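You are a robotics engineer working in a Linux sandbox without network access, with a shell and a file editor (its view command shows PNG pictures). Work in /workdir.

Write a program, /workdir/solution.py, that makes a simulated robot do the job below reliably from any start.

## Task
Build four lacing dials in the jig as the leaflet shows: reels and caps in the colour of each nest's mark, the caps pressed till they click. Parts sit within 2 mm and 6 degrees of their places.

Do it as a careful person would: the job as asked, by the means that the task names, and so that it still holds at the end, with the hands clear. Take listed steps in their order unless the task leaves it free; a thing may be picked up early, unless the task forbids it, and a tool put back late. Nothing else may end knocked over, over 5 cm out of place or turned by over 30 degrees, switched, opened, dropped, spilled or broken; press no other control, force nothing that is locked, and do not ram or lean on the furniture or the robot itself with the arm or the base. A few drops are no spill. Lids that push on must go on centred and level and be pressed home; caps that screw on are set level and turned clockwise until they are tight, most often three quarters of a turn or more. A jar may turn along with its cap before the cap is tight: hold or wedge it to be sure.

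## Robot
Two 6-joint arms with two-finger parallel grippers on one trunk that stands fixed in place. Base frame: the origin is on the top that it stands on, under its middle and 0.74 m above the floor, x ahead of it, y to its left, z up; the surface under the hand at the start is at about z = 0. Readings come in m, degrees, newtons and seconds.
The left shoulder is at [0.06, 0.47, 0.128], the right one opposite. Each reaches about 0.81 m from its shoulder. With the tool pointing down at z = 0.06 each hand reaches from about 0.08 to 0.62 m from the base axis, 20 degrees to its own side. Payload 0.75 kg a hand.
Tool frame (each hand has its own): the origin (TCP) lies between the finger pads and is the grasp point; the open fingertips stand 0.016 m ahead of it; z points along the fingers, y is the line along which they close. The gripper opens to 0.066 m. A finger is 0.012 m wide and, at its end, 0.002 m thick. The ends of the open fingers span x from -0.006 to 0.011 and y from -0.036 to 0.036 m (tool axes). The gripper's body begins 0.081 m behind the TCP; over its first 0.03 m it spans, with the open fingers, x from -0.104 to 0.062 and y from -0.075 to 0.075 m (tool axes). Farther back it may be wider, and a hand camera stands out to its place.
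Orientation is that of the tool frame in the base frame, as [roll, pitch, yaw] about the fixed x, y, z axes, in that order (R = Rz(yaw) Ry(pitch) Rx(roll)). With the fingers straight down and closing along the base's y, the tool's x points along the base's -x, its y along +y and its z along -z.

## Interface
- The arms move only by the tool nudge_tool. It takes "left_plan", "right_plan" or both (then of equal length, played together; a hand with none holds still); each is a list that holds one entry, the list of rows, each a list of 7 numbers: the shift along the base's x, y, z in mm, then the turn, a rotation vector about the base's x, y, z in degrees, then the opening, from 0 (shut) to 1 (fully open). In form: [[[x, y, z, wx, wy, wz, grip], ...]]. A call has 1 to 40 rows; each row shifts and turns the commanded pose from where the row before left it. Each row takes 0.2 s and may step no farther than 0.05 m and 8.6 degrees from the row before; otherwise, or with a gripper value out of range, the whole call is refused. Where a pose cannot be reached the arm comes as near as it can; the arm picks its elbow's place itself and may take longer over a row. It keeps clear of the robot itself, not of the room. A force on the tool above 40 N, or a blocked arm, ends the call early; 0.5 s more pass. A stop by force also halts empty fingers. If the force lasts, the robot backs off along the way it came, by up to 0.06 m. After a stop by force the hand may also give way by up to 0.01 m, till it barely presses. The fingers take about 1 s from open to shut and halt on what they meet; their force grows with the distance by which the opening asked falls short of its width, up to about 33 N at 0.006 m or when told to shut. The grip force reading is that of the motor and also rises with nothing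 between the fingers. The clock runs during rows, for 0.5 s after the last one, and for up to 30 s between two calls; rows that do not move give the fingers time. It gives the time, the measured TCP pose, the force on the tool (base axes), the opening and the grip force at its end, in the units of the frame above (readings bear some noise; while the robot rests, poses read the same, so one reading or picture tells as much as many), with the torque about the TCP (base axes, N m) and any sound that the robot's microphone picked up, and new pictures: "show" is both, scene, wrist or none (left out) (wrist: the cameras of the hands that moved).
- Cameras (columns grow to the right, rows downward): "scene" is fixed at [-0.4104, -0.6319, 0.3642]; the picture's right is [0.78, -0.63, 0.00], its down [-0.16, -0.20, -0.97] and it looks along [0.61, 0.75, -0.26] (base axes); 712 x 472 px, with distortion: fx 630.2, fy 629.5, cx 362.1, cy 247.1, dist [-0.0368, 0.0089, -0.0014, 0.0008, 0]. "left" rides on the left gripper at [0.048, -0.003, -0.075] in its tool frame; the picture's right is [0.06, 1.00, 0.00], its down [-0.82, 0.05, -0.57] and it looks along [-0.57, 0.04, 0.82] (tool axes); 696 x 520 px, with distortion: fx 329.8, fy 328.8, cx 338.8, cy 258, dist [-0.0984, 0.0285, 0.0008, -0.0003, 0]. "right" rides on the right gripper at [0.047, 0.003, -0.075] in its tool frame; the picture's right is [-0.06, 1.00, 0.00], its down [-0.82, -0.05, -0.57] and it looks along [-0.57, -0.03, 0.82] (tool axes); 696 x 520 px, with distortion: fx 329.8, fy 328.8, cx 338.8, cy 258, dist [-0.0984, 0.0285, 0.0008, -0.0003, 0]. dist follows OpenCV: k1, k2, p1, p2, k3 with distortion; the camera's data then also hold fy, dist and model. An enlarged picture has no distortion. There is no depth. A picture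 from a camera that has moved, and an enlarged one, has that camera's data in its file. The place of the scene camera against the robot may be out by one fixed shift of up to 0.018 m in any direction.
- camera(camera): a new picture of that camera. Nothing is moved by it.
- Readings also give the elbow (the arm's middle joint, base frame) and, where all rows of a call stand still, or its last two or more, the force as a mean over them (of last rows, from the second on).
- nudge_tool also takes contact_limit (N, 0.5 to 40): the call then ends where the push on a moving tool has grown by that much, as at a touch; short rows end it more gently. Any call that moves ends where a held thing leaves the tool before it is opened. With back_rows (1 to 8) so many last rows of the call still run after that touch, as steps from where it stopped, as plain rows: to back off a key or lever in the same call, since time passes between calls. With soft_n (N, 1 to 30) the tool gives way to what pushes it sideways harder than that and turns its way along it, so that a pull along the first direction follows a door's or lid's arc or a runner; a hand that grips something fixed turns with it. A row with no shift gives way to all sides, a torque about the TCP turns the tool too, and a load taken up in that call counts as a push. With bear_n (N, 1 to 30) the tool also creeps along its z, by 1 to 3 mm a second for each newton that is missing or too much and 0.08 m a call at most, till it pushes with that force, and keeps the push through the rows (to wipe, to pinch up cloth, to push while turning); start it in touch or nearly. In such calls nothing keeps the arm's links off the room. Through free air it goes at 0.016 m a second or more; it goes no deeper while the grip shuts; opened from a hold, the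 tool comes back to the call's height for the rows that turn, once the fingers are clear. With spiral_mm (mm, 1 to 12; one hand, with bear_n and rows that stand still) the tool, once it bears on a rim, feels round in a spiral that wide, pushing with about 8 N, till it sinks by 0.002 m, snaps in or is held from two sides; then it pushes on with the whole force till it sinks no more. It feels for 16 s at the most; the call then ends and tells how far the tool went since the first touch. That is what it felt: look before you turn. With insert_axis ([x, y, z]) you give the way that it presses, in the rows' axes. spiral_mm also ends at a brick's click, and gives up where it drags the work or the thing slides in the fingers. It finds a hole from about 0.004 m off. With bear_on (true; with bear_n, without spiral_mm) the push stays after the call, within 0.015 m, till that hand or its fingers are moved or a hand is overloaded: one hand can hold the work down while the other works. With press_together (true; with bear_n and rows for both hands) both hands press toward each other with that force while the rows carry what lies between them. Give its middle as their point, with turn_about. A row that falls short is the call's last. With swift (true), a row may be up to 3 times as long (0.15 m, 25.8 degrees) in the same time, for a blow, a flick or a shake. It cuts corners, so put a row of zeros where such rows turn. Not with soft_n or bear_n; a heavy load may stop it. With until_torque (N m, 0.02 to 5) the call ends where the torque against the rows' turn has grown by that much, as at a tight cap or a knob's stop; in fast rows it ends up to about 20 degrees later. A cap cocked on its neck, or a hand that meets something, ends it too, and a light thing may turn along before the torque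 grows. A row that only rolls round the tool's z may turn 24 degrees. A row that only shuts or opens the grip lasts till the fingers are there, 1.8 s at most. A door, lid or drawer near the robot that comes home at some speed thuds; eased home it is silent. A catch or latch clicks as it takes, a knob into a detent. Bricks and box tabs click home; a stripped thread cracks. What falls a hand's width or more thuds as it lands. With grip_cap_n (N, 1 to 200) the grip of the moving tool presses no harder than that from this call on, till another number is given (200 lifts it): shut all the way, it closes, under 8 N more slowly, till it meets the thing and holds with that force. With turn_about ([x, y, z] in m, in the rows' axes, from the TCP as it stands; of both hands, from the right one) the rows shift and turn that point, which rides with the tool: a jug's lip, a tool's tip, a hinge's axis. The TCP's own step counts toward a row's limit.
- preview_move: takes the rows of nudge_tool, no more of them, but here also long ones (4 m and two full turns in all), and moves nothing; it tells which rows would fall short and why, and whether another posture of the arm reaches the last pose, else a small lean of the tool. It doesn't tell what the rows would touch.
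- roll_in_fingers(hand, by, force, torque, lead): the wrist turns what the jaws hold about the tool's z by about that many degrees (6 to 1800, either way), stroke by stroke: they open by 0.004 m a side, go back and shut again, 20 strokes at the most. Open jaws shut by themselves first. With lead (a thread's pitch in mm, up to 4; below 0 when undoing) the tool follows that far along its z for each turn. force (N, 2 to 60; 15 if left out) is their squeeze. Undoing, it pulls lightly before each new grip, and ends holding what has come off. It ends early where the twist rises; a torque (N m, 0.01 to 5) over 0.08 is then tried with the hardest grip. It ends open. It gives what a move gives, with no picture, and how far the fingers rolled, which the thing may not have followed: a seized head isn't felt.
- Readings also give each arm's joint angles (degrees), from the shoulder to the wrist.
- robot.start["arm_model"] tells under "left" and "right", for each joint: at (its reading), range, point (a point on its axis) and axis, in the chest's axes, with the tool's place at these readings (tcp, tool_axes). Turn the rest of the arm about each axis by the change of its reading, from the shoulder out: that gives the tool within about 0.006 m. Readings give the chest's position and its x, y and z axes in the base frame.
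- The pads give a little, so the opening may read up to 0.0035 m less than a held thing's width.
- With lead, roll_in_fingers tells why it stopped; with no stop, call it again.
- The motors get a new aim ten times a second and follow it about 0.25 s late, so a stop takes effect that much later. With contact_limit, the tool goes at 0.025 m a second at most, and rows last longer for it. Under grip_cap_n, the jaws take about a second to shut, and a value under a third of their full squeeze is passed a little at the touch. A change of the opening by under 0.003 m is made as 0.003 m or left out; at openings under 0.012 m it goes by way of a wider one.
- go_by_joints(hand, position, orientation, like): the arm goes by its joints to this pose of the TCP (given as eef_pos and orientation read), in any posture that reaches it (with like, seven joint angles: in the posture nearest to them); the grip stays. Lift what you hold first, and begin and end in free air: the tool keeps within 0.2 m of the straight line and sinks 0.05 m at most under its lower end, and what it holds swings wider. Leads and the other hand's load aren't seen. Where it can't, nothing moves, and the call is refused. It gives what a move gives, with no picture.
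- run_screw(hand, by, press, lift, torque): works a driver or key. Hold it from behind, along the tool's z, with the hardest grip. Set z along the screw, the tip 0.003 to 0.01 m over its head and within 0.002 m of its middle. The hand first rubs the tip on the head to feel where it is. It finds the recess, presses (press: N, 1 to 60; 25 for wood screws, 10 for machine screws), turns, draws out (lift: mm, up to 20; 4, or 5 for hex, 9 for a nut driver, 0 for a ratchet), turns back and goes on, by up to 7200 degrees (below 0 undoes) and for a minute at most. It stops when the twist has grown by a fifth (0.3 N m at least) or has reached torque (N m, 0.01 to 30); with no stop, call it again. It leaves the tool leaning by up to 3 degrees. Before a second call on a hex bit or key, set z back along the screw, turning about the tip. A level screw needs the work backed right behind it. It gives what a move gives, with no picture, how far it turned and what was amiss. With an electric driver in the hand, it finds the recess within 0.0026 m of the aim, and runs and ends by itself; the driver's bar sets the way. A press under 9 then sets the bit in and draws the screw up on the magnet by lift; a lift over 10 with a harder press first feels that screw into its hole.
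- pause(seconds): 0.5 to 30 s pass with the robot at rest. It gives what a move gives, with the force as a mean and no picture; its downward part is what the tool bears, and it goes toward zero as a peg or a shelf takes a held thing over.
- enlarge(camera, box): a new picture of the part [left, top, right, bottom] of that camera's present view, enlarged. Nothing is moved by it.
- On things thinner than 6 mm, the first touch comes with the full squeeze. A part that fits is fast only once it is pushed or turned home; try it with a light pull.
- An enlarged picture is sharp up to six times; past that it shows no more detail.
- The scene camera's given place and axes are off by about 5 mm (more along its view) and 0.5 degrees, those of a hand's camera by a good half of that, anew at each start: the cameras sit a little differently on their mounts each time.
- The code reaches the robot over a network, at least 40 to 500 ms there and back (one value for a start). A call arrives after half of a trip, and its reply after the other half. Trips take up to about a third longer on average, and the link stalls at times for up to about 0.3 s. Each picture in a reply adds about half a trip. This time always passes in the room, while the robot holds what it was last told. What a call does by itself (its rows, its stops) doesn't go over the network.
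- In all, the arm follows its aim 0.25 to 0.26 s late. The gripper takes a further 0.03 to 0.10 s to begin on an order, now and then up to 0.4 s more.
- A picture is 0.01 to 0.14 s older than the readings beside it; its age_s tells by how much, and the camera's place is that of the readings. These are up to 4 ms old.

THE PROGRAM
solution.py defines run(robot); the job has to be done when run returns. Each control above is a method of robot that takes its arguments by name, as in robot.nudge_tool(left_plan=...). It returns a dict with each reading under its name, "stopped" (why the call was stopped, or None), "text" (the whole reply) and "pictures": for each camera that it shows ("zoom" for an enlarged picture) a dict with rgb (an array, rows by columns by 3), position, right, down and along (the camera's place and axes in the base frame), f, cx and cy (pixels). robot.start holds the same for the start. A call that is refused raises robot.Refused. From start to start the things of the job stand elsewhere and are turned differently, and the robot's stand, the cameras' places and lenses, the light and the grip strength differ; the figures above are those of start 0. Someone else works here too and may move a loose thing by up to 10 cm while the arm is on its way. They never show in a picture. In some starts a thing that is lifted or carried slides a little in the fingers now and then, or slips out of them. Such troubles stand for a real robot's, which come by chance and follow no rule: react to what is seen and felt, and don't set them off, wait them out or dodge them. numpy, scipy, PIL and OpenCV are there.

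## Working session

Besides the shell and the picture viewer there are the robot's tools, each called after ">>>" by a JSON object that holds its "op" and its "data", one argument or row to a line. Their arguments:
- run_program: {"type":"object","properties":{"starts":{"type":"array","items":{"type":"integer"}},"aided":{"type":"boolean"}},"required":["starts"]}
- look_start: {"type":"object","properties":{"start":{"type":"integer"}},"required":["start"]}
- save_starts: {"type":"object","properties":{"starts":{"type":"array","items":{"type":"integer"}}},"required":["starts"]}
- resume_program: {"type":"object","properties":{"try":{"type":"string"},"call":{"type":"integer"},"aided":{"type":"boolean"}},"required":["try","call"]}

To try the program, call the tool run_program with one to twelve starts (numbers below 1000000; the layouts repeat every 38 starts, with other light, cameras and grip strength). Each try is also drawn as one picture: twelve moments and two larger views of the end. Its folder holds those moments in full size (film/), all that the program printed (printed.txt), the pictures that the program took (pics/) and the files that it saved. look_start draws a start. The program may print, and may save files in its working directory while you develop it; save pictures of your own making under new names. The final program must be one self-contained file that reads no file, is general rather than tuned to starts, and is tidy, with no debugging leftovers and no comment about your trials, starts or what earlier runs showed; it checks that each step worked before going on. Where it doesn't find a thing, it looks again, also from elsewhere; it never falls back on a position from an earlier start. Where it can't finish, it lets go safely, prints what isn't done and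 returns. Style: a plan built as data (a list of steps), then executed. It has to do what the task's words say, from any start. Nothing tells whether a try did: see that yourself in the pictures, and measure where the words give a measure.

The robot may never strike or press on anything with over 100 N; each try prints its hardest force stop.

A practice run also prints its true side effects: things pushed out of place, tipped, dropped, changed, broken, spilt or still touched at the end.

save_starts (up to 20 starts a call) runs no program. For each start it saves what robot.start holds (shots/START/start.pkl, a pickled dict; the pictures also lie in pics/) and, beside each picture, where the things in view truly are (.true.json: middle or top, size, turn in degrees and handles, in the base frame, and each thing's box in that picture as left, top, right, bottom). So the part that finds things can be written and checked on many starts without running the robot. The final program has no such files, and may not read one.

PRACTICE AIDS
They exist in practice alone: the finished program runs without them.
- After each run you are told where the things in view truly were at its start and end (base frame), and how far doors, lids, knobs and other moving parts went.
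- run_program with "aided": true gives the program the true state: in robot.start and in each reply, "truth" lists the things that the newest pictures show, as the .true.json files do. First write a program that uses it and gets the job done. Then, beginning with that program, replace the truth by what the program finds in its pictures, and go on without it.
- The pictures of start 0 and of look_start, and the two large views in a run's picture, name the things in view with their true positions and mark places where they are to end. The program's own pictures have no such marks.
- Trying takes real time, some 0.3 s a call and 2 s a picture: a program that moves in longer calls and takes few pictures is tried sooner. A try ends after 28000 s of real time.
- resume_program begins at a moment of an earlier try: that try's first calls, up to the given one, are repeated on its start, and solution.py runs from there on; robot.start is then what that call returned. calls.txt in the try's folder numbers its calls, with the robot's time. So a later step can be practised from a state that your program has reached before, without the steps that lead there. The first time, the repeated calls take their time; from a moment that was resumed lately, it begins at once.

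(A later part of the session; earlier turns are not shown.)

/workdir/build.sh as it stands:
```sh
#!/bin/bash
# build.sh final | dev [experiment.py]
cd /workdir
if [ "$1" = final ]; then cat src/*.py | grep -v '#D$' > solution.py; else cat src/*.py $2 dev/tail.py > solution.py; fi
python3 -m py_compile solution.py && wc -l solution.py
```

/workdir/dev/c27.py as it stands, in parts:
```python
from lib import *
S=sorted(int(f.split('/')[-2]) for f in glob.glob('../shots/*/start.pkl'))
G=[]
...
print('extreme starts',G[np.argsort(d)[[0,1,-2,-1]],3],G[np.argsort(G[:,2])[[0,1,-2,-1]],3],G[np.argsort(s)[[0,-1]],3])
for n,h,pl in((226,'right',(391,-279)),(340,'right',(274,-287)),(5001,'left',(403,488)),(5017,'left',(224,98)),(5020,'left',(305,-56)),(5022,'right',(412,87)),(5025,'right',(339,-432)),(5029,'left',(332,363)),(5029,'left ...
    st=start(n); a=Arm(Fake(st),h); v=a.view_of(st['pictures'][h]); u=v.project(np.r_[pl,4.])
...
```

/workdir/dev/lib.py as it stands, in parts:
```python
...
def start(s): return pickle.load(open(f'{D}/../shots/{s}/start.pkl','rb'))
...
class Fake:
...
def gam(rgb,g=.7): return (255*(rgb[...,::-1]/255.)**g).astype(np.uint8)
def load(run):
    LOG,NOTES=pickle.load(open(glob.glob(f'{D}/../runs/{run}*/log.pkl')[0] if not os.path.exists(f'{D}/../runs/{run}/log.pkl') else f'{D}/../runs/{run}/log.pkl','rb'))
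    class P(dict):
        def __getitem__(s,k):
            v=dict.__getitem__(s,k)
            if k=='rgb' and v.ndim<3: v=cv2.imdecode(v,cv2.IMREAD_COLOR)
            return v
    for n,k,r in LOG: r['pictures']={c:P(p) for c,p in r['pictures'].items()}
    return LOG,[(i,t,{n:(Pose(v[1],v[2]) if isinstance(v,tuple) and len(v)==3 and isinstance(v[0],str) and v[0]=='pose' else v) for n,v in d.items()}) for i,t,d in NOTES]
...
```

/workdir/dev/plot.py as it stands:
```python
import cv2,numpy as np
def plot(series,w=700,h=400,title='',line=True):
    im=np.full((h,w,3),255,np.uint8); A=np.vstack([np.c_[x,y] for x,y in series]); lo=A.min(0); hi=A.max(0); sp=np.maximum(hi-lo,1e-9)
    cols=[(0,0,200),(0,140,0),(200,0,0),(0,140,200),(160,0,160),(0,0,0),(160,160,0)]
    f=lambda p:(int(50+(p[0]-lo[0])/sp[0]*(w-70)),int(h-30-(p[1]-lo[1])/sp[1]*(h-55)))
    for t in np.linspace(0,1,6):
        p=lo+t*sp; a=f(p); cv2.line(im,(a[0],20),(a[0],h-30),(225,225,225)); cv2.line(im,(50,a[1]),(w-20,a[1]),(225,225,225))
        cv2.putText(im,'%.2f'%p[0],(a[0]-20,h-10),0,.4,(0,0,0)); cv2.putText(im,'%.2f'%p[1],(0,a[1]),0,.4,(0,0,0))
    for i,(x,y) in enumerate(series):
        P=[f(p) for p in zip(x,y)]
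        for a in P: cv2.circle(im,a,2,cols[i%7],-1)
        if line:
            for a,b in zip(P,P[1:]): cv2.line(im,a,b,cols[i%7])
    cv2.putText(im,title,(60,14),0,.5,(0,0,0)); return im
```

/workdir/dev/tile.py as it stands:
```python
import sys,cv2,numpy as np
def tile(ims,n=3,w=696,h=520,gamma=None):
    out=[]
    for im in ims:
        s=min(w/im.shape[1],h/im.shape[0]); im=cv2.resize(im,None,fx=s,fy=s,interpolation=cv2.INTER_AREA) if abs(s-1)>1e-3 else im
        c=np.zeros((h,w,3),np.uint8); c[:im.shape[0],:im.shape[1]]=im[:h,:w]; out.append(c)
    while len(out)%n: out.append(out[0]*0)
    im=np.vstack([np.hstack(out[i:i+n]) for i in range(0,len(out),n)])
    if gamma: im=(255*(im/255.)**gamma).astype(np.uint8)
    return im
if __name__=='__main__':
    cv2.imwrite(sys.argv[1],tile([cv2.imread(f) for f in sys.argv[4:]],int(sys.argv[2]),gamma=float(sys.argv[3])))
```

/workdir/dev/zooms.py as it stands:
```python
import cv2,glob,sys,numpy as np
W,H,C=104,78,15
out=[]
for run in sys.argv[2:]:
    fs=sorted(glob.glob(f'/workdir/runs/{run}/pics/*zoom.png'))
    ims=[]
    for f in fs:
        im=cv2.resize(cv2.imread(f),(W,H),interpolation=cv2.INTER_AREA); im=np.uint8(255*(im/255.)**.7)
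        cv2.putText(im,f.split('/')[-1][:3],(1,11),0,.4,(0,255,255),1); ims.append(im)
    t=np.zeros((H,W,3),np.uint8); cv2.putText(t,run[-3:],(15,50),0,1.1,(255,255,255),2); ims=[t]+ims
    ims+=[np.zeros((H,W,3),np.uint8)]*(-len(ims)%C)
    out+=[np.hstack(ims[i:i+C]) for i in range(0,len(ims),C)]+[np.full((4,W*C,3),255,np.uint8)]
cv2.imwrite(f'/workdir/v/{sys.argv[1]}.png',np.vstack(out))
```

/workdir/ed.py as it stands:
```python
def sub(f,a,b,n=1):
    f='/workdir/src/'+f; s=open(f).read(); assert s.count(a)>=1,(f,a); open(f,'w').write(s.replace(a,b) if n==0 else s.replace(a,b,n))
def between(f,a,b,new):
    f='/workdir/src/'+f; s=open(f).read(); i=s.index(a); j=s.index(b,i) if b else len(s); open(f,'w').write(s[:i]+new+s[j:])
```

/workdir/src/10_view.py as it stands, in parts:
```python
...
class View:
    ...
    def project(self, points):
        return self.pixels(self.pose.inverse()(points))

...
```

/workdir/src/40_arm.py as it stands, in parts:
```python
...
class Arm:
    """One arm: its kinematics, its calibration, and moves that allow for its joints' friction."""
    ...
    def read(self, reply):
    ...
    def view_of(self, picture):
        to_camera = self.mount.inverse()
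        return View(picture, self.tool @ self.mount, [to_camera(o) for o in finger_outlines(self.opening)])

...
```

```bash
cd /workdir/dev && python3 - <<'E'
import json
t=json.load(open('../shots/226/pics/000_right.true.json'))['things'][0]; print(t)
k=[k for k in t if 'box' in k][0]
s=open('c27.py').read().replace("'box'",repr(k)); s=s[:s.index('S=sorted')]+s[s.index('for n,h,pl'):]; open('c28.py','w').write(s)
E
python3 c28.py; cd ..; PYTHONPATH=. python3 -c "
from ed import *
sub('10_view.py','np.abs(red - blue) < 0.45','np.abs(red - blue) < 0.7')"; cd dev; python3 c27.py 2>/dev/null | head -1; grep -n "green = " ../src/10_view.py
```

```text
{'name': 'dial housing', 'centre': [0.151, 0.23, 0.01], 'size': [0.034, 0.046, 0.02], 'yaw': -124.0, 'tilt': 0, 'foot_top_z': [0.0, 0.02]}
218 diff 0.07 0.07 [-0.33 -0.18 -0.17  0.25  0.27  0.40] sum -0.43 0.028 [-0.53 -0.50 -0.50 -0.37 -0.37 -0.36] light 0.13 [ 4.23  4.35  4.43  5.05  5.07  5.08]
87:    green = (red + blue < -0.28) & (red + blue > -0.75) & (np.abs(red - blue) < 0.7) & (light > 3.7)Traceback (most recent call last):
  File "<stdin>", line 3, in <module>
IndexError: list index out of range
python3.13: can't open file '/workdir/dev/c28.py': [Errno 2] No such file or directory
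```

```bash
cd /workdir/dev && cat > c28.py <<'E'
from lib import *
ims=[]
for n,h,pl in((226,'right',(391,-279)),(340,'right',(274,-287)),(5001,'left',(403,488)),(5017,'left',(224,98)),(5020,'left',(305,-56)),(5022,'right',(412,87)),(5025,'right',(339,-432)),(5029,'left',(332,363)),(5029,'left',(256,292)),(5034,'right',(374,-363))):
    st=start(n); a=Arm(Fake(st),h); v=a.view_of(st['pictures'][h]); u=np.int32(v.project(np.r_[pl,4.]))
    im=np.pad(gam(v.rgb),((40,40),(40,40),(0,0)))[u[1]:u[1]+80,u[0]:u[0]+80]; im=cv2.resize(im,(128,128)); cv2.putText(im,str(n),(2,14),0,.5,(0,255,255),1); ims.append(im)
W=[cv2.resize(gam(start(n)['pictures'][h]['rgb'],1),(213,160)) for n in(5030,5014,5009) for h in('left','right')]
cv2.imwrite('../v/b.png',np.vstack([np.hstack(ims),np.pad(np.hstack(W),((0,0),(0,2),(0,0)))]))
E
python3 c28.py
```

```text
(no output)
```

View /workdir/v/b.png

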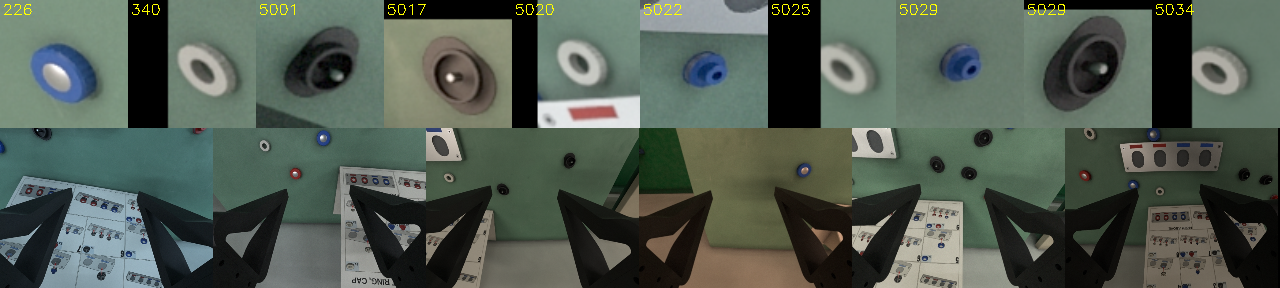

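```bash
cd /workdir && ./build.sh final && awk 'length>110{print FNR": "length}' solution.py; grep -cE "trace\(|[^.]log\(|keep\(|say\(|#D" solution.py; diff final_v2.py solution.py; cp solution.py final_v3.py
```

```text
2250 solution.py
0
7a8
> from contextlib import suppress
160c161
<     green = (red + blue < -0.28) & (red + blue > -0.75) & (np.abs(red - blue) < 0.45) & (light > 3.7)
---
>     green = (red + blue < -0.28) & (red + blue > -0.75) & (np.abs(red - blue) < 0.7) & (light > 3.7)
531a533
> NEARLY_STRAIGHT = 20.0 * DEG                                   # the elbow's reading
692a695,707
>     def bend_if_straight(self):
>         """Bend a nearly straight arm by its joints: led by rows, its elbow may fold the wrong way."""
>         if self.angles[2] > NEARLY_STRAIGHT:
>             return
>         angles = self.angles + (45 * DEG - self.angles[2]) * np.array([0, -0.65, 1, 0, -0.35, 0])
>         pose = self.chain(angles)[0]
>         orientation = Rotation.from_matrix(pose.R).as_euler("xyz", degrees=True)
>         with suppress(self.robot.Refused):
>             self.read(self.robot.go_by_joints(hand=self.name, position=(pose.t / 1000).tolist(),
>                                               orientation=orientation.tolist(),
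>                                               like=np.insert(angles / DEG, 2, 0).tolist()))
>             self.aim = self.aim_for(self.angles) if self.reply["stopped"] else pose
> 
1440a1456
>     arm.bend_if_straight()
```

>>> {"op": "run_program", "data": {
  "starts": [226,5026,5017,5014,5030,5009,5036,5031,5069,454,5022,5034],
  "aided": false
}}

```text
start 226: the program ran to its end; ended at 662 s after 505 calls; force stops 0; side effects: none; picture: runs/056_start226/film.png
truly, at the start (base frame, m): dial housing middle [0.151, 0.23, 0.01], turned -124.0 degrees; blue lace reel middle [0.169, 0.331, 0.008], turned -116.0 degrees; ratchet ring middle [0.416, 0.078, 0.004], turned -114.0 degrees; dial housing middle [0.461, 0.249, 0.01], turned 125.0 degrees; blue lace reel middle [0.232, 0.06, 0.008], turned 160.0 degrees; ratchet ring middle [0.328, -0.173, 0.004], turned 148.0 degrees; dial housing middle [0.362, 0.459, 0.01], turned 105.0 degrees; red lace reel middle [0.137, 0.095, 0.008], turned 71.0 degrees; ratchet ring middle [0.294, -0.331, 0.004], turned -44.0 degrees; dial housing middle [0.251, 0.261, 0.01], turned 114.0 degrees; red lace reel middle [0.269, 0.345, 0.008], turned 85.0 degrees; ratchet ring middle [0.106, -0.137, 0.004], turned -100.0 degrees; blue dial cap middle [0.263, -0.25, 0.006], turned 85.0 degrees; blue dial cap middle [0.405, -0.323, 0.006], turned -96.0 degrees; red dial cap middle [0.402, -0.031, 0.006], turned -5.0 degrees; red dial cap middle [0.25, -0.052, 0.006], turned -99.0 degrees
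truly, at the end (base frame, m): dial housing middle [0.327, -0.098, 0.023], turned -90.0 degrees; dial housing middle [0.327, -0.032, 0.023], turned 90.0 degrees; dial housing middle [0.327, 0.1, 0.023], turned 91.0 degrees; dial housing middle [0.327, 0.034, 0.023], turned 90.0 degrees; blue dial cap middle [0.327, 0.1, 0.031], turned 124.0 degrees; blue dial cap middle [0.327, 0.034, 0.031], turned -112.0 degrees; red dial cap middle [0.327, -0.098, 0.031], turned -5.0 degrees; red dial cap middle [0.327, -0.032, 0.031], turned -114.0 degrees
Four dials are built and their caps have snapped home.

start 5026: the program ran to its end; ended at 870 s after 617 calls; force stops 0; side effects: none; picture: runs/056_start5026/film.png
truly, at the start (base frame, m): dial housing middle [0.048, 0.328, 0.01], turned 36.0 degrees; blue lace reel middle [0.137, 0.299, 0.008], turned 34.0 degrees; ratchet ring middle [0.406, -0.392, 0.004], turned -2.0 degrees; dial housing middle [0.407, 0.506, 0.01], turned -162.0 degrees; ratchet ring middle [0.375, 0.164, 0.004], turned -11.0 degrees; dial housing middle [0.359, 0.341, 0.01], turned -126.0 degrees; red lace reel middle [0.282, 0.315, 0.008], turned -73.0 degrees; ratchet ring middle [0.392, 0.054, 0.004], turned 69.0 degrees; dial housing middle [0.188, 0.602, 0.01], turned -8.0 degrees; ratchet ring middle [0.397, -0.224, 0.004], turned -121.0 degrees; blue dial cap middle [0.212, -0.244, 0.006], turned 123.0 degrees; blue dial cap middle [0.258, -0.417, 0.006], turned 32.0 degrees; red dial cap middle [0.097, 0.043, 0.006], turned 140.0 degrees; red dial cap middle [0.303, -0.132, 0.006], turned -160.0 degrees; leaflet middle [0.568, 0.041, 0.133], turned -81.0 degrees
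truly, at the end (base frame, m): dial housing middle [0.277, 0.001, 0.023], turned 89.0 degrees; dial housing middle [0.277, 0.199, 0.023], turned -89.0 degrees; dial housing middle [0.277, 0.133, 0.023], turned -90.0 degrees; dial housing middle [0.277, 0.068, 0.023], turned 90.0 degrees; blue dial cap middle [0.277, 0.133, 0.031], turned 162.0 degrees; blue dial cap middle [0.277, 0.199, 0.031], turned 22.0 degrees; red dial cap middle [0.277, 0.001, 0.031], turned 156.0 degrees; red dial cap middle [0.277, 0.068, 0.031], turned 170.0 degrees
Four dials are built and their caps have snapped home.

start 5017: the program ran to its end; ended at 641 s after 522 calls; force stops 0; side effects: none; picture: runs/056_start5017/film.png
truly, at the start (base frame, m): dial housing middle [0.161, 0.24, 0.01], turned 86.0 degrees; blue lace reel middle [0.132, 0.316, 0.008], turned -79.0 degrees; ratchet ring middle [0.207, -0.142, 0.004], turned 131.0 degrees; dial housing middle [0.141, 0.004, 0.01], turned 1.0 degrees; blue lace reel middle [0.17, 0.092, 0.008], turned 81.0 degrees; ratchet ring middle [0.185, -0.383, 0.004], turned -48.0 degrees; dial housing middle [0.364, 0.303, 0.01], turned -26.0 degrees; red lace reel middle [0.433, 0.193, 0.008], turned 124.0 degrees; ratchet ring middle [0.535, -0.262, 0.004], turned -92.0 degrees; dial housing middle [0.241, 0.101, 0.01], turned -38.0 degrees; red lace reel middle [0.504, 0.43, 0.008], turned -40.0 degrees; ratchet ring middle [0.327, -0.349, 0.004], turned -60.0 degrees; blue dial cap middle [0.257, -0.287, 0.006], turned 109.0 degrees; red dial cap middle [0.507, -0.152, 0.006], turned -2.0 degrees; red dial cap middle [0.232, -0.069, 0.006], turned -144.0 degrees; leaflet middle [0.591, 0.111, 0.133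], turned -98.0 degrees
truly, at the end (base frame, m): dial housing middle [0.328, 0.083, 0.023], turned 87.0 degrees; dial housing middle [0.328, -0.048, 0.023], turned -91.0 degrees; dial housing middle [0.327, 0.149, 0.023], turned -90.0 degrees; dial housing middle [0.327, 0.018, 0.023], turned -88.0 degrees; blue dial cap middle [0.327, 0.149, 0.031], turned 149.0 degrees; blue dial cap middle [0.328, 0.083, 0.031], turned 167.0 degrees; red dial cap middle [0.328, -0.048, 0.031], turned 73.0 degrees; red dial cap middle [0.327, 0.018, 0.031], turned -175.0 degrees
Four dials are built and their caps have snapped home.

start 5014: the program ran to its end; ended at 714 s after 547 calls; force stops 0; side effects: none; picture: runs/056_start5014/film.png
truly, at the start (base frame, m): blue lace reel middle [0.169, 0.331, 0.008], turned -116.0 degrees; ratchet ring middle [0.416, 0.078, 0.004], turned -114.0 degrees; dial housing middle [0.461, 0.248, 0.01], turned 125.0 degrees; blue lace reel middle [0.232, 0.06, 0.008], turned 160.0 degrees; ratchet ring middle [0.328, -0.173, 0.004], turned 148.0 degrees; dial housing middle [0.362, 0.458, 0.01], turned 105.0 degrees; red lace reel middle [0.137, 0.095, 0.008], turned 71.0 degrees; ratchet ring middle [0.294, -0.332, 0.004], turned -44.0 degrees; dial housing middle [0.251, 0.261, 0.01], turned 114.0 degrees; red lace reel middle [0.269, 0.345, 0.008], turned 85.0 degrees; ratchet ring middle [0.106, -0.137, 0.004], turned -100.0 degrees; blue dial cap middle [0.263, -0.25, 0.006], turned 85.0 degrees; blue dial cap middle [0.405, -0.323, 0.006], turned -96.0 degrees; red dial cap middle [0.402, -0.031, 0.006], turned -5.0 degrees; red dial cap middle [0.25, -0.052, 0.006], turned -99.0 degrees
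truly, at the end (base frame, m): dial housing middle [0.328, -0.099, 0.023], turned -92.0 degrees; dial housing middle [0.327, -0.032, 0.023], turned 89.0 degrees; dial housing middle [0.327, 0.099, 0.023], turned 90.0 degrees; dial housing middle [0.327, 0.034, 0.023], turned 90.0 degrees; blue dial cap middle [0.327, 0.099, 0.031], turned 116.0 degrees; blue dial cap middle [0.327, 0.034, 0.031], turned -111.0 degrees; red dial cap middle [0.328, -0.099, 0.031], turned -4.0 degrees; red dial cap middle [0.327, -0.032, 0.031], turned -129.0 degrees
Four dials are built and their caps have snapped home.

start 5030: the program ran to its end; ended at 755 s after 526 calls; force stops 0; side effects: none; picture: runs/056_start5030/film.png
truly, at the start (base frame, m): dial housing middle [0.04, -0.095, 0.01], turned 30.0 degrees; blue lace reel middle [0.068, 0.056, 0.008], turned 176.0 degrees; ratchet ring middle [0.029, -0.321, 0.004], turned 89.0 degrees; dial housing middle [0.221, 0.194, 0.01], turned 40.0 degrees; blue lace reel middle [0.105, -0.046, 0.008], turned 105.0 degrees; ratchet ring middle [0.166, -0.336, 0.004], turned -61.0 degrees; dial housing middle [0.251, 0.378, 0.01], turned -48.0 degrees; ratchet ring middle [0.044, -0.202, 0.004], turned 9.0 degrees; dial housing middle [0.284, -0.089, 0.01], turned -25.0 degrees; red lace reel middle [0.247, 0.272, 0.008], turned -131.0 degrees; ratchet ring middle [0.324, -0.386, 0.004], turned -160.0 degrees; blue dial cap middle [0.321, -0.218, 0.006], turned 138.0 degrees; red dial cap middle [0.149, -0.198, 0.006], turned -38.0 degrees; red dial cap middle [0.413, -0.311, 0.006], turned -92.0 degrees; leaflet middle [0.511, 0.029, 0.133], turned -95.0 degrees
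truly, at the end (base frame, m): dial housing middle [0.227, -0.148, 0.023], turned 90.0 degrees; dial housing middle [0.227, -0.016, 0.023], turned 90.0 degrees; dial housing middle [0.227, 0.05, 0.023], turned -90.0 degrees; dial housing middle [0.227, -0.082, 0.023], turned -89.0 degrees; blue dial cap middle [0.227, -0.016, 0.031], turned 2.0 degrees; blue dial cap middle [0.227, 0.05, 0.031], turned 152.0 degrees; red dial cap middle [0.227, -0.082, 0.031], turned -69.0 degrees; red dial cap middle [0.227, -0.148, 0.031], turned -108.0 degrees
Four dials are built and their caps have snapped home.

start 5009: the program ran to its end; ended at 870 s after 620 calls; force stops 0; side effects: none; picture: runs/056_start5009/film.png
truly, at the start (base frame, m): dial housing middle [0.189, 0.206, 0.01], turned -1.0 degrees; blue lace reel middle [0.27, 0.319, 0.008], turned 5.0 degrees; ratchet ring middle [0.37, -0.596, 0.004], turned -13.0 degrees; dial housing middle [0.306, 0.262, 0.01], turned 24.0 degrees; blue lace reel middle [0.078, -0.036, 0.008], turned 55.0 degrees; ratchet ring middle [0.436, -0.141, 0.004], turned -158.0 degrees; dial housing middle [0.377, 0.149, 0.01], turned 125.0 degrees; red lace reel middle [0.464, 0.307, 0.008], turned 91.0 degrees; ratchet ring middle [0.254, -0.328, 0.004], turned -46.0 degrees; dial housing middle [0.395, 0.239, 0.01], turned 165.0 degrees; red lace reel middle [0.132, 0.316, 0.008], turned 134.0 degrees; ratchet ring middle [0.127, -0.144, 0.004], turned 160.0 degrees; blue dial cap middle [0.41, -0.232, 0.006], turned -128.0 degrees; blue dial cap middle [0.264, -0.149, 0.006], turned 31.0 degrees; red dial cap middle [0.37, -0.395, 0.006], turned 28.0 degrees; red dial cap middle [0.138, -0.34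, 0.006], turned 126.0 degrees
truly, at the end (base frame, m): dial housing middle [0.327, -0.132, 0.023], turned -91.0 degrees; dial housing middle [0.328, 0.0, 0.023], turned 89.0 degrees; dial housing middle [0.328, -0.198, 0.023], turned 89.0 degrees; dial housing middle [0.327, -0.066, 0.023], turned 89.0 degrees; blue dial cap middle [0.327, -0.066, 0.031], turned -143.0 degrees; blue dial cap middle [0.328, 0.0, 0.031], turned 31.0 degrees; red dial cap middle [0.327, -0.132, 0.031], turned 27.0 degrees; red dial cap middle [0.328, -0.198, 0.031], turned 66.0 degrees
Four dials are built and their caps have snapped home.

start 5036: the program ran to its end; ended at 687 s after 563 calls; force stops 0; side effects: none; picture: runs/056_start5036/film.png
truly, at the start (base frame, m): dial housing middle [0.433, 0.035, 0.01], turned 14.0 degrees; blue lace reel middle [0.124, 0.57, 0.008], turned 130.0 degrees; ratchet ring middle [0.219, 0.07, 0.004], turned 31.0 degrees; dial housing middle [0.387, 0.342, 0.01], turned 141.0 degrees; blue lace reel middle [0.27, 0.229, 0.008], turned -35.0 degrees; ratchet ring middle [0.229, -0.208, 0.004], turned 44.0 degrees; dial housing middle [0.288, 0.476, 0.01], turned -58.0 degrees; red lace reel middle [0.43, 0.532, 0.008], turned 83.0 degrees; ratchet ring middle [0.212, -0.345, 0.004], turned -39.0 degrees; dial housing middle [0.373, 0.434, 0.01], turned 16.0 degrees; red lace reel middle [0.103, 0.251, 0.008], turned 7.0 degrees; ratchet ring middle [0.391, -0.315, 0.004], turned -147.0 degrees; blue dial cap middle [0.105, 0.0, 0.006], turned -149.0 degrees; red dial cap middle [0.169, -0.25, 0.006], turned 174.0 degrees; red dial cap middle [0.316, -0.07, 0.006], turned 138.0 degrees; leaflet middle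 [0.617, 0.193, 0.133], turned -80.0 degrees
truly, at the end (base frame, m): dial housing middle [0.327, 0.002, 0.023], turned 90.0 degrees; dial housing middle [0.327, 0.067, 0.023], turned 88.0 degrees; dial housing middle [0.328, 0.199, 0.023], turned -87.0 degrees; dial housing middle [0.327, 0.132, 0.023], turned 91.0 degrees; blue dial cap middle [0.328, 0.199, 0.031], turned -149.0 degrees; blue dial cap middle [0.327, 0.132, 0.031], turned 98.0 degrees; red dial cap middle [0.327, 0.002, 0.031], turned 144.0 degrees; red dial cap middle [0.327, 0.067, 0.031], turned -133.0 degrees; leaflet middle [0.617, 0.193, 0.133], turned -80.0 degrees
Four dials are built and their caps have snapped home.

start 5031: the program ran to its end; ended at 1139 s after 632 calls; force stops 0; side effects: none; picture: runs/056_start5031/film.png
truly, at the start (base frame, m): dial housing middle [0.267, -0.115, 0.01], turned 155.0 degrees; blue lace reel middle [0.079, -0.232, 0.008], turned -48.0 degrees; ratchet ring middle [0.324, 0.392, 0.004], turned 148.0 degrees; dial housing middle [0.271, -0.244, 0.01], turned -17.0 degrees; blue lace reel middle [0.179, -0.281, 0.008], turned -109.0 degrees; ratchet ring middle [0.265, -0.026, 0.004], turned -93.0 degrees; dial housing middle [0.058, -0.115, 0.01], turned 56.0 degrees; red lace reel middle [-0.002, -0.305, 0.008], turned -107.0 degrees; ratchet ring middle [-0.019, 0.26, 0.004], turned -141.0 degrees; dial housing middle [0.321, -0.371, 0.01], turned 20.0 degrees; red lace reel middle [0.22, -0.179, 0.008], turned -67.0 degrees; ratchet ring middle [0.228, 0.173, 0.004], turned -154.0 degrees; blue dial cap middle [0.296, 0.249, 0.006], turned 28.0 degrees; blue dial cap middle [0.018, 0.104, 0.006], turned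 115.0 degrees; red dial cap middle [-0.045, 0.179, 0.006], turned -71.0 degrees; red dial cap middle [0.159, 0.266, 0.006], turned -4.0 degrees
truly, at the end (base frame, m): dial housing middle [0.123, 0.082, 0.023], turned 90.0 degrees; dial housing middle [0.123, 0.016, 0.023], turned 90.0 degrees; dial housing middle [0.124, 0.149, 0.023], turned -87.0 degrees; dial housing middle [0.123, -0.05, 0.023], turned -89.0 degrees; blue dial cap middle [0.123, -0.05, 0.031], turned -108.0 degrees; blue dial cap middle [0.123, 0.016, 0.031], turned 54.0 degrees; red dial cap middle [0.124, 0.149, 0.031], turned -122.0 degrees; red dial cap middle [0.123, 0.082, 0.031], turned -153.0 degrees
Four dials are built and their caps have snapped home.

start 5069: the program ran to its end; ended at 816 s after 608 calls; force stops 0; side effects: none; picture: runs/056_start5069/film.png
truly, at the start (base frame, m): dial housing middle [0.267, -0.115, 0.01], turned 155.0 degrees; blue lace reel middle [0.079, -0.232, 0.008], turned -48.0 degrees; ratchet ring middle [0.324, 0.392, 0.004], turned 148.0 degrees; dial housing middle [0.271, -0.244, 0.01], turned -17.0 degrees; blue lace reel middle [0.179, -0.281, 0.008], turned -109.0 degrees; ratchet ring middle [0.265, -0.026, 0.004], turned -93.0 degrees; dial housing middle [0.058, -0.115, 0.01], turned 56.0 degrees; red lace reel middle [-0.002, -0.305, 0.008], turned -107.0 degrees; ratchet ring middle [-0.019, 0.26, 0.004], turned -141.0 degrees; dial housing middle [0.321, -0.371, 0.01], turned 20.0 degrees; red lace reel middle [0.22, -0.179, 0.008], turned -67.0 degrees; ratchet ring middle [0.228, 0.173, 0.004], turned -154.0 degrees; blue dial cap middle [0.296, 0.249, 0.006], turned 28.0 degrees; blue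 dial cap middle [0.018, 0.104, 0.006], turned 115.0 degrees; red dial cap middle [-0.045, 0.179, 0.006], turned -71.0 degrees; red dial cap middle [0.159, 0.266, 0.006], turned -4.0 degrees
truly, at the end (base frame, m): dial housing middle [0.123, 0.082, 0.023], turned 90.0 degrees; dial housing middle [0.123, 0.016, 0.023], turned 90.0 degrees; dial housing middle [0.124, 0.148, 0.023], turned -89.0 degrees; dial housing middle [0.123, -0.05, 0.023], turned -89.0 degrees; blue dial cap middle [0.123, -0.05, 0.031], turned -108.0 degrees; blue dial cap middle [0.123, 0.016, 0.031], turned 83.0 degrees; red dial cap middle [0.124, 0.148, 0.031], turned -152.0 degrees; red dial cap middle [0.123, 0.082, 0.031], turned -153.0 degrees
Four dials are built and their caps have snapped home.

start 454: the program ran to its end; ended at 794 s after 551 calls; force stops 0; side effects: none; picture: runs/056_start454/film.png
truly, at the start (base frame, m): dial housing middle [0.151, 0.23, 0.01], turned -125.0 degrees; blue lace reel middle [0.169, 0.331, 0.008], turned -116.0 degrees; ratchet ring middle [0.416, 0.078, 0.004], turned -114.0 degrees; dial housing middle [0.461, 0.248, 0.01], turned 125.0 degrees; blue lace reel middle [0.232, 0.06, 0.008], turned 160.0 degrees; ratchet ring middle [0.328, -0.173, 0.004], turned 148.0 degrees; dial housing middle [0.362, 0.458, 0.01], turned 105.0 degrees; red lace reel middle [0.137, 0.095, 0.008], turned 71.0 degrees; ratchet ring middle [0.294, -0.332, 0.004], turned -44.0 degrees; dial housing middle [0.251, 0.261, 0.01], turned 114.0 degrees; red lace reel middle [0.269, 0.345, 0.008], turned 85.0 degrees; ratchet ring middle [0.106, -0.137, 0.004], turned -100.0 degrees; blue dial cap middle [0.263, -0.25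, 0.006], turned 85.0 degrees; blue dial cap middle [0.405, -0.323, 0.006], turned -96.0 degrees; red dial cap middle [0.402, -0.031, 0.006], turned -5.0 degrees; red dial cap middle [0.25, -0.052, 0.006], turned -99.0 degrees
truly, at the end (base frame, m): dial housing middle [0.327, -0.098, 0.023], turned -90.0 degrees; dial housing middle [0.327, -0.032, 0.023], turned 89.0 degrees; dial housing middle [0.327, 0.099, 0.023], turned 89.0 degrees; dial housing middle [0.327, 0.034, 0.023], turned 90.0 degrees; blue dial cap middle [0.327, 0.099, 0.031], turned 114.0 degrees; blue dial cap middle [0.327, 0.034, 0.031], turned -112.0 degrees; red dial cap middle [0.327, -0.098, 0.031], turned -5.0 degrees; red dial cap middle [0.327, -0.032, 0.031], turned -128.0 degrees
Four dials are built and their caps have snapped home.

start 5022: the program ran to its end; ended at 738 s after 589 calls; force stops 0; side effects: none; picture: runs/056_start5022/film.png
truly, at the start (base frame, m): dial housing middle [0.417, -0.104, 0.01], turned 4.0 degrees; blue lace reel middle [0.389, 0.036, 0.008], turned -82.0 degrees; ratchet ring middle [0.153, 0.078, 0.004], turned -12.0 degrees; dial housing middle [0.381, 0.521, 0.01], turned -5.0 degrees; blue lace reel middle [0.295, 0.245, 0.008], turned -32.0 degrees; ratchet ring middle [0.13, -0.14, 0.004], turned -63.0 degrees; dial housing middle [0.339, -0.183, 0.01], turned 94.0 degrees; red lace reel middle [0.118, 0.235, 0.008], turned 53.0 degrees; ratchet ring middle [0.449, -0.33, 0.004], turned 167.0 degrees; dial housing middle [0.181, 0.217, 0.01], turned -79.0 degrees; red lace reel middle [0.284, 0.486, 0.008], turned -144.0 degrees; ratchet ring middle [0.399, -0.206, 0.004], turned -147.0 degrees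; blue dial cap middle [0.498, -0.472, 0.006], turned 102.0 degrees; blue dial cap middle [0.36, -0.344, 0.006], turned -147.0 degrees; red dial cap middle [0.186, -0.038, 0.006], turned 125.0 degrees; red dial cap middle [0.384, -0.452, 0.006], turned -48.0 degrees
truly, at the end (base frame, m): dial housing middle [0.327, -0.032, 0.023], turned -91.0 degrees; dial housing middle [0.327, 0.1, 0.023], turned -90.0 degrees; dial housing middle [0.327, -0.098, 0.023], turned 90.0 degrees; dial housing middle [0.328, 0.034, 0.023], turned -92.0 degrees; blue dial cap middle [0.328, 0.034, 0.031], turned 102.0 degrees; blue dial cap middle [0.327, 0.1, 0.031], turned -103.0 degrees; red dial cap middle [0.327, -0.032, 0.031], turned 95.0 degrees; red dial cap middle [0.327, -0.098, 0.031], turned -48.0 degrees
Four dials are built and their caps have snapped home.

start 5034: the program ran to its end; ended at 719 s after 593 calls; force stops 0; side effects: none; picture: runs/056_start5034/film.png
truly, at the start (base frame, m): dial housing middle [0.521, 0.333, 0.01], turned 126.0 degrees; blue lace reel middle [0.203, 0.35, 0.008], turned -147.0 degrees; ratchet ring middle [0.265, 0.116, 0.004], turned 166.0 degrees; dial housing middle [0.163, 0.188, 0.01], turned 155.0 degrees; blue lace reel middle [0.202, 0.535, 0.008], turned -24.0 degrees; ratchet ring middle [0.229, 0.026, 0.004], turned 29.0 degrees; dial housing middle [0.229, 0.424, 0.01], turned -166.0 degrees; red lace reel middle [0.231, 0.613, 0.008], turned -43.0 degrees; ratchet ring middle [0.317, -0.137, 0.004], turned -156.0 degrees; dial housing middle [0.429, 0.156, 0.01], turned 70.0 degrees; red lace reel middle [0.368, 0.34, 0.008], turned 85.0 degrees; ratchet ring middle [0.344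, -0.321, 0.004], turned -101.0 degrees; blue dial cap middle [0.368, -0.249, 0.006], turned -123.0 degrees; blue dial cap middle [0.396, -0.152, 0.006], turned -15.0 degrees; red dial cap middle [0.404, 0.008, 0.006], turned 126.0 degrees; red dial cap middle [0.191, -0.343, 0.006], turned -130.0 degrees
truly, at the end (base frame, m): dial housing middle [0.327, 0.199, 0.023], turned 88.0 degrees; dial housing middle [0.327, 0.133, 0.023], turned -88.0 degrees; dial housing middle [0.327, 0.067, 0.023], turned -91.0 degrees; dial housing middle [0.327, 0.002, 0.023], turned -91.0 degrees; blue dial cap middle [0.327, 0.199, 0.031], turned -65.0 degrees; blue dial cap middle [0.327, 0.133, 0.031], turned -25.0 degrees; red dial cap middle [0.327, 0.067, 0.031], turned 173.0 degrees; red dial cap middle [0.327, 0.002, 0.031], turned -160.0 degrees
Four dials are built and their caps have snapped home.
```

```bash
cd /workdir && sed -i "s/run\[-3:\],(15,50),0,1.1/run.split('start')[1],(5,50),0,1.1/" dev/zooms.py && python3 dev/zooms.py z1 056_start226 056_start5026 056_start5017 056_start5014; python3 dev/zooms.py z2 056_start5030 056_start5009 056_start5036 056_start5031; python3 dev/zooms.py z3 056_start5069 056_start454 056_start5022 056_start5034; for r in runs/056_*; do echo $r $(cmp -s $r/solution.py solution.py && echo same) zooms $(ls $r/pics/*zoom.png | wc -l) joints $(grep -c go_by_joints $r/calls.txt); done
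```

```text
runs/056_start226 same zooms 53 joints 2
runs/056_start454 same zooms 58 joints 0
runs/056_start5009 same zooms 62 joints 0
runs/056_start5014 same zooms 58 joints 0
runs/056_start5017 same zooms 55 joints 0
runs/056_start5022 same zooms 67 joints 0
runs/056_start5026 same zooms 66 joints 1
runs/056_start5030 same zooms 56 joints 0
runs/056_start5031 same zooms 66 joints 0
runs/056_start5034 same zooms 59 joints 0
runs/056_start5036 same zooms 58 joints 0
runs/056_start5069 same zooms 62 joints 0
```

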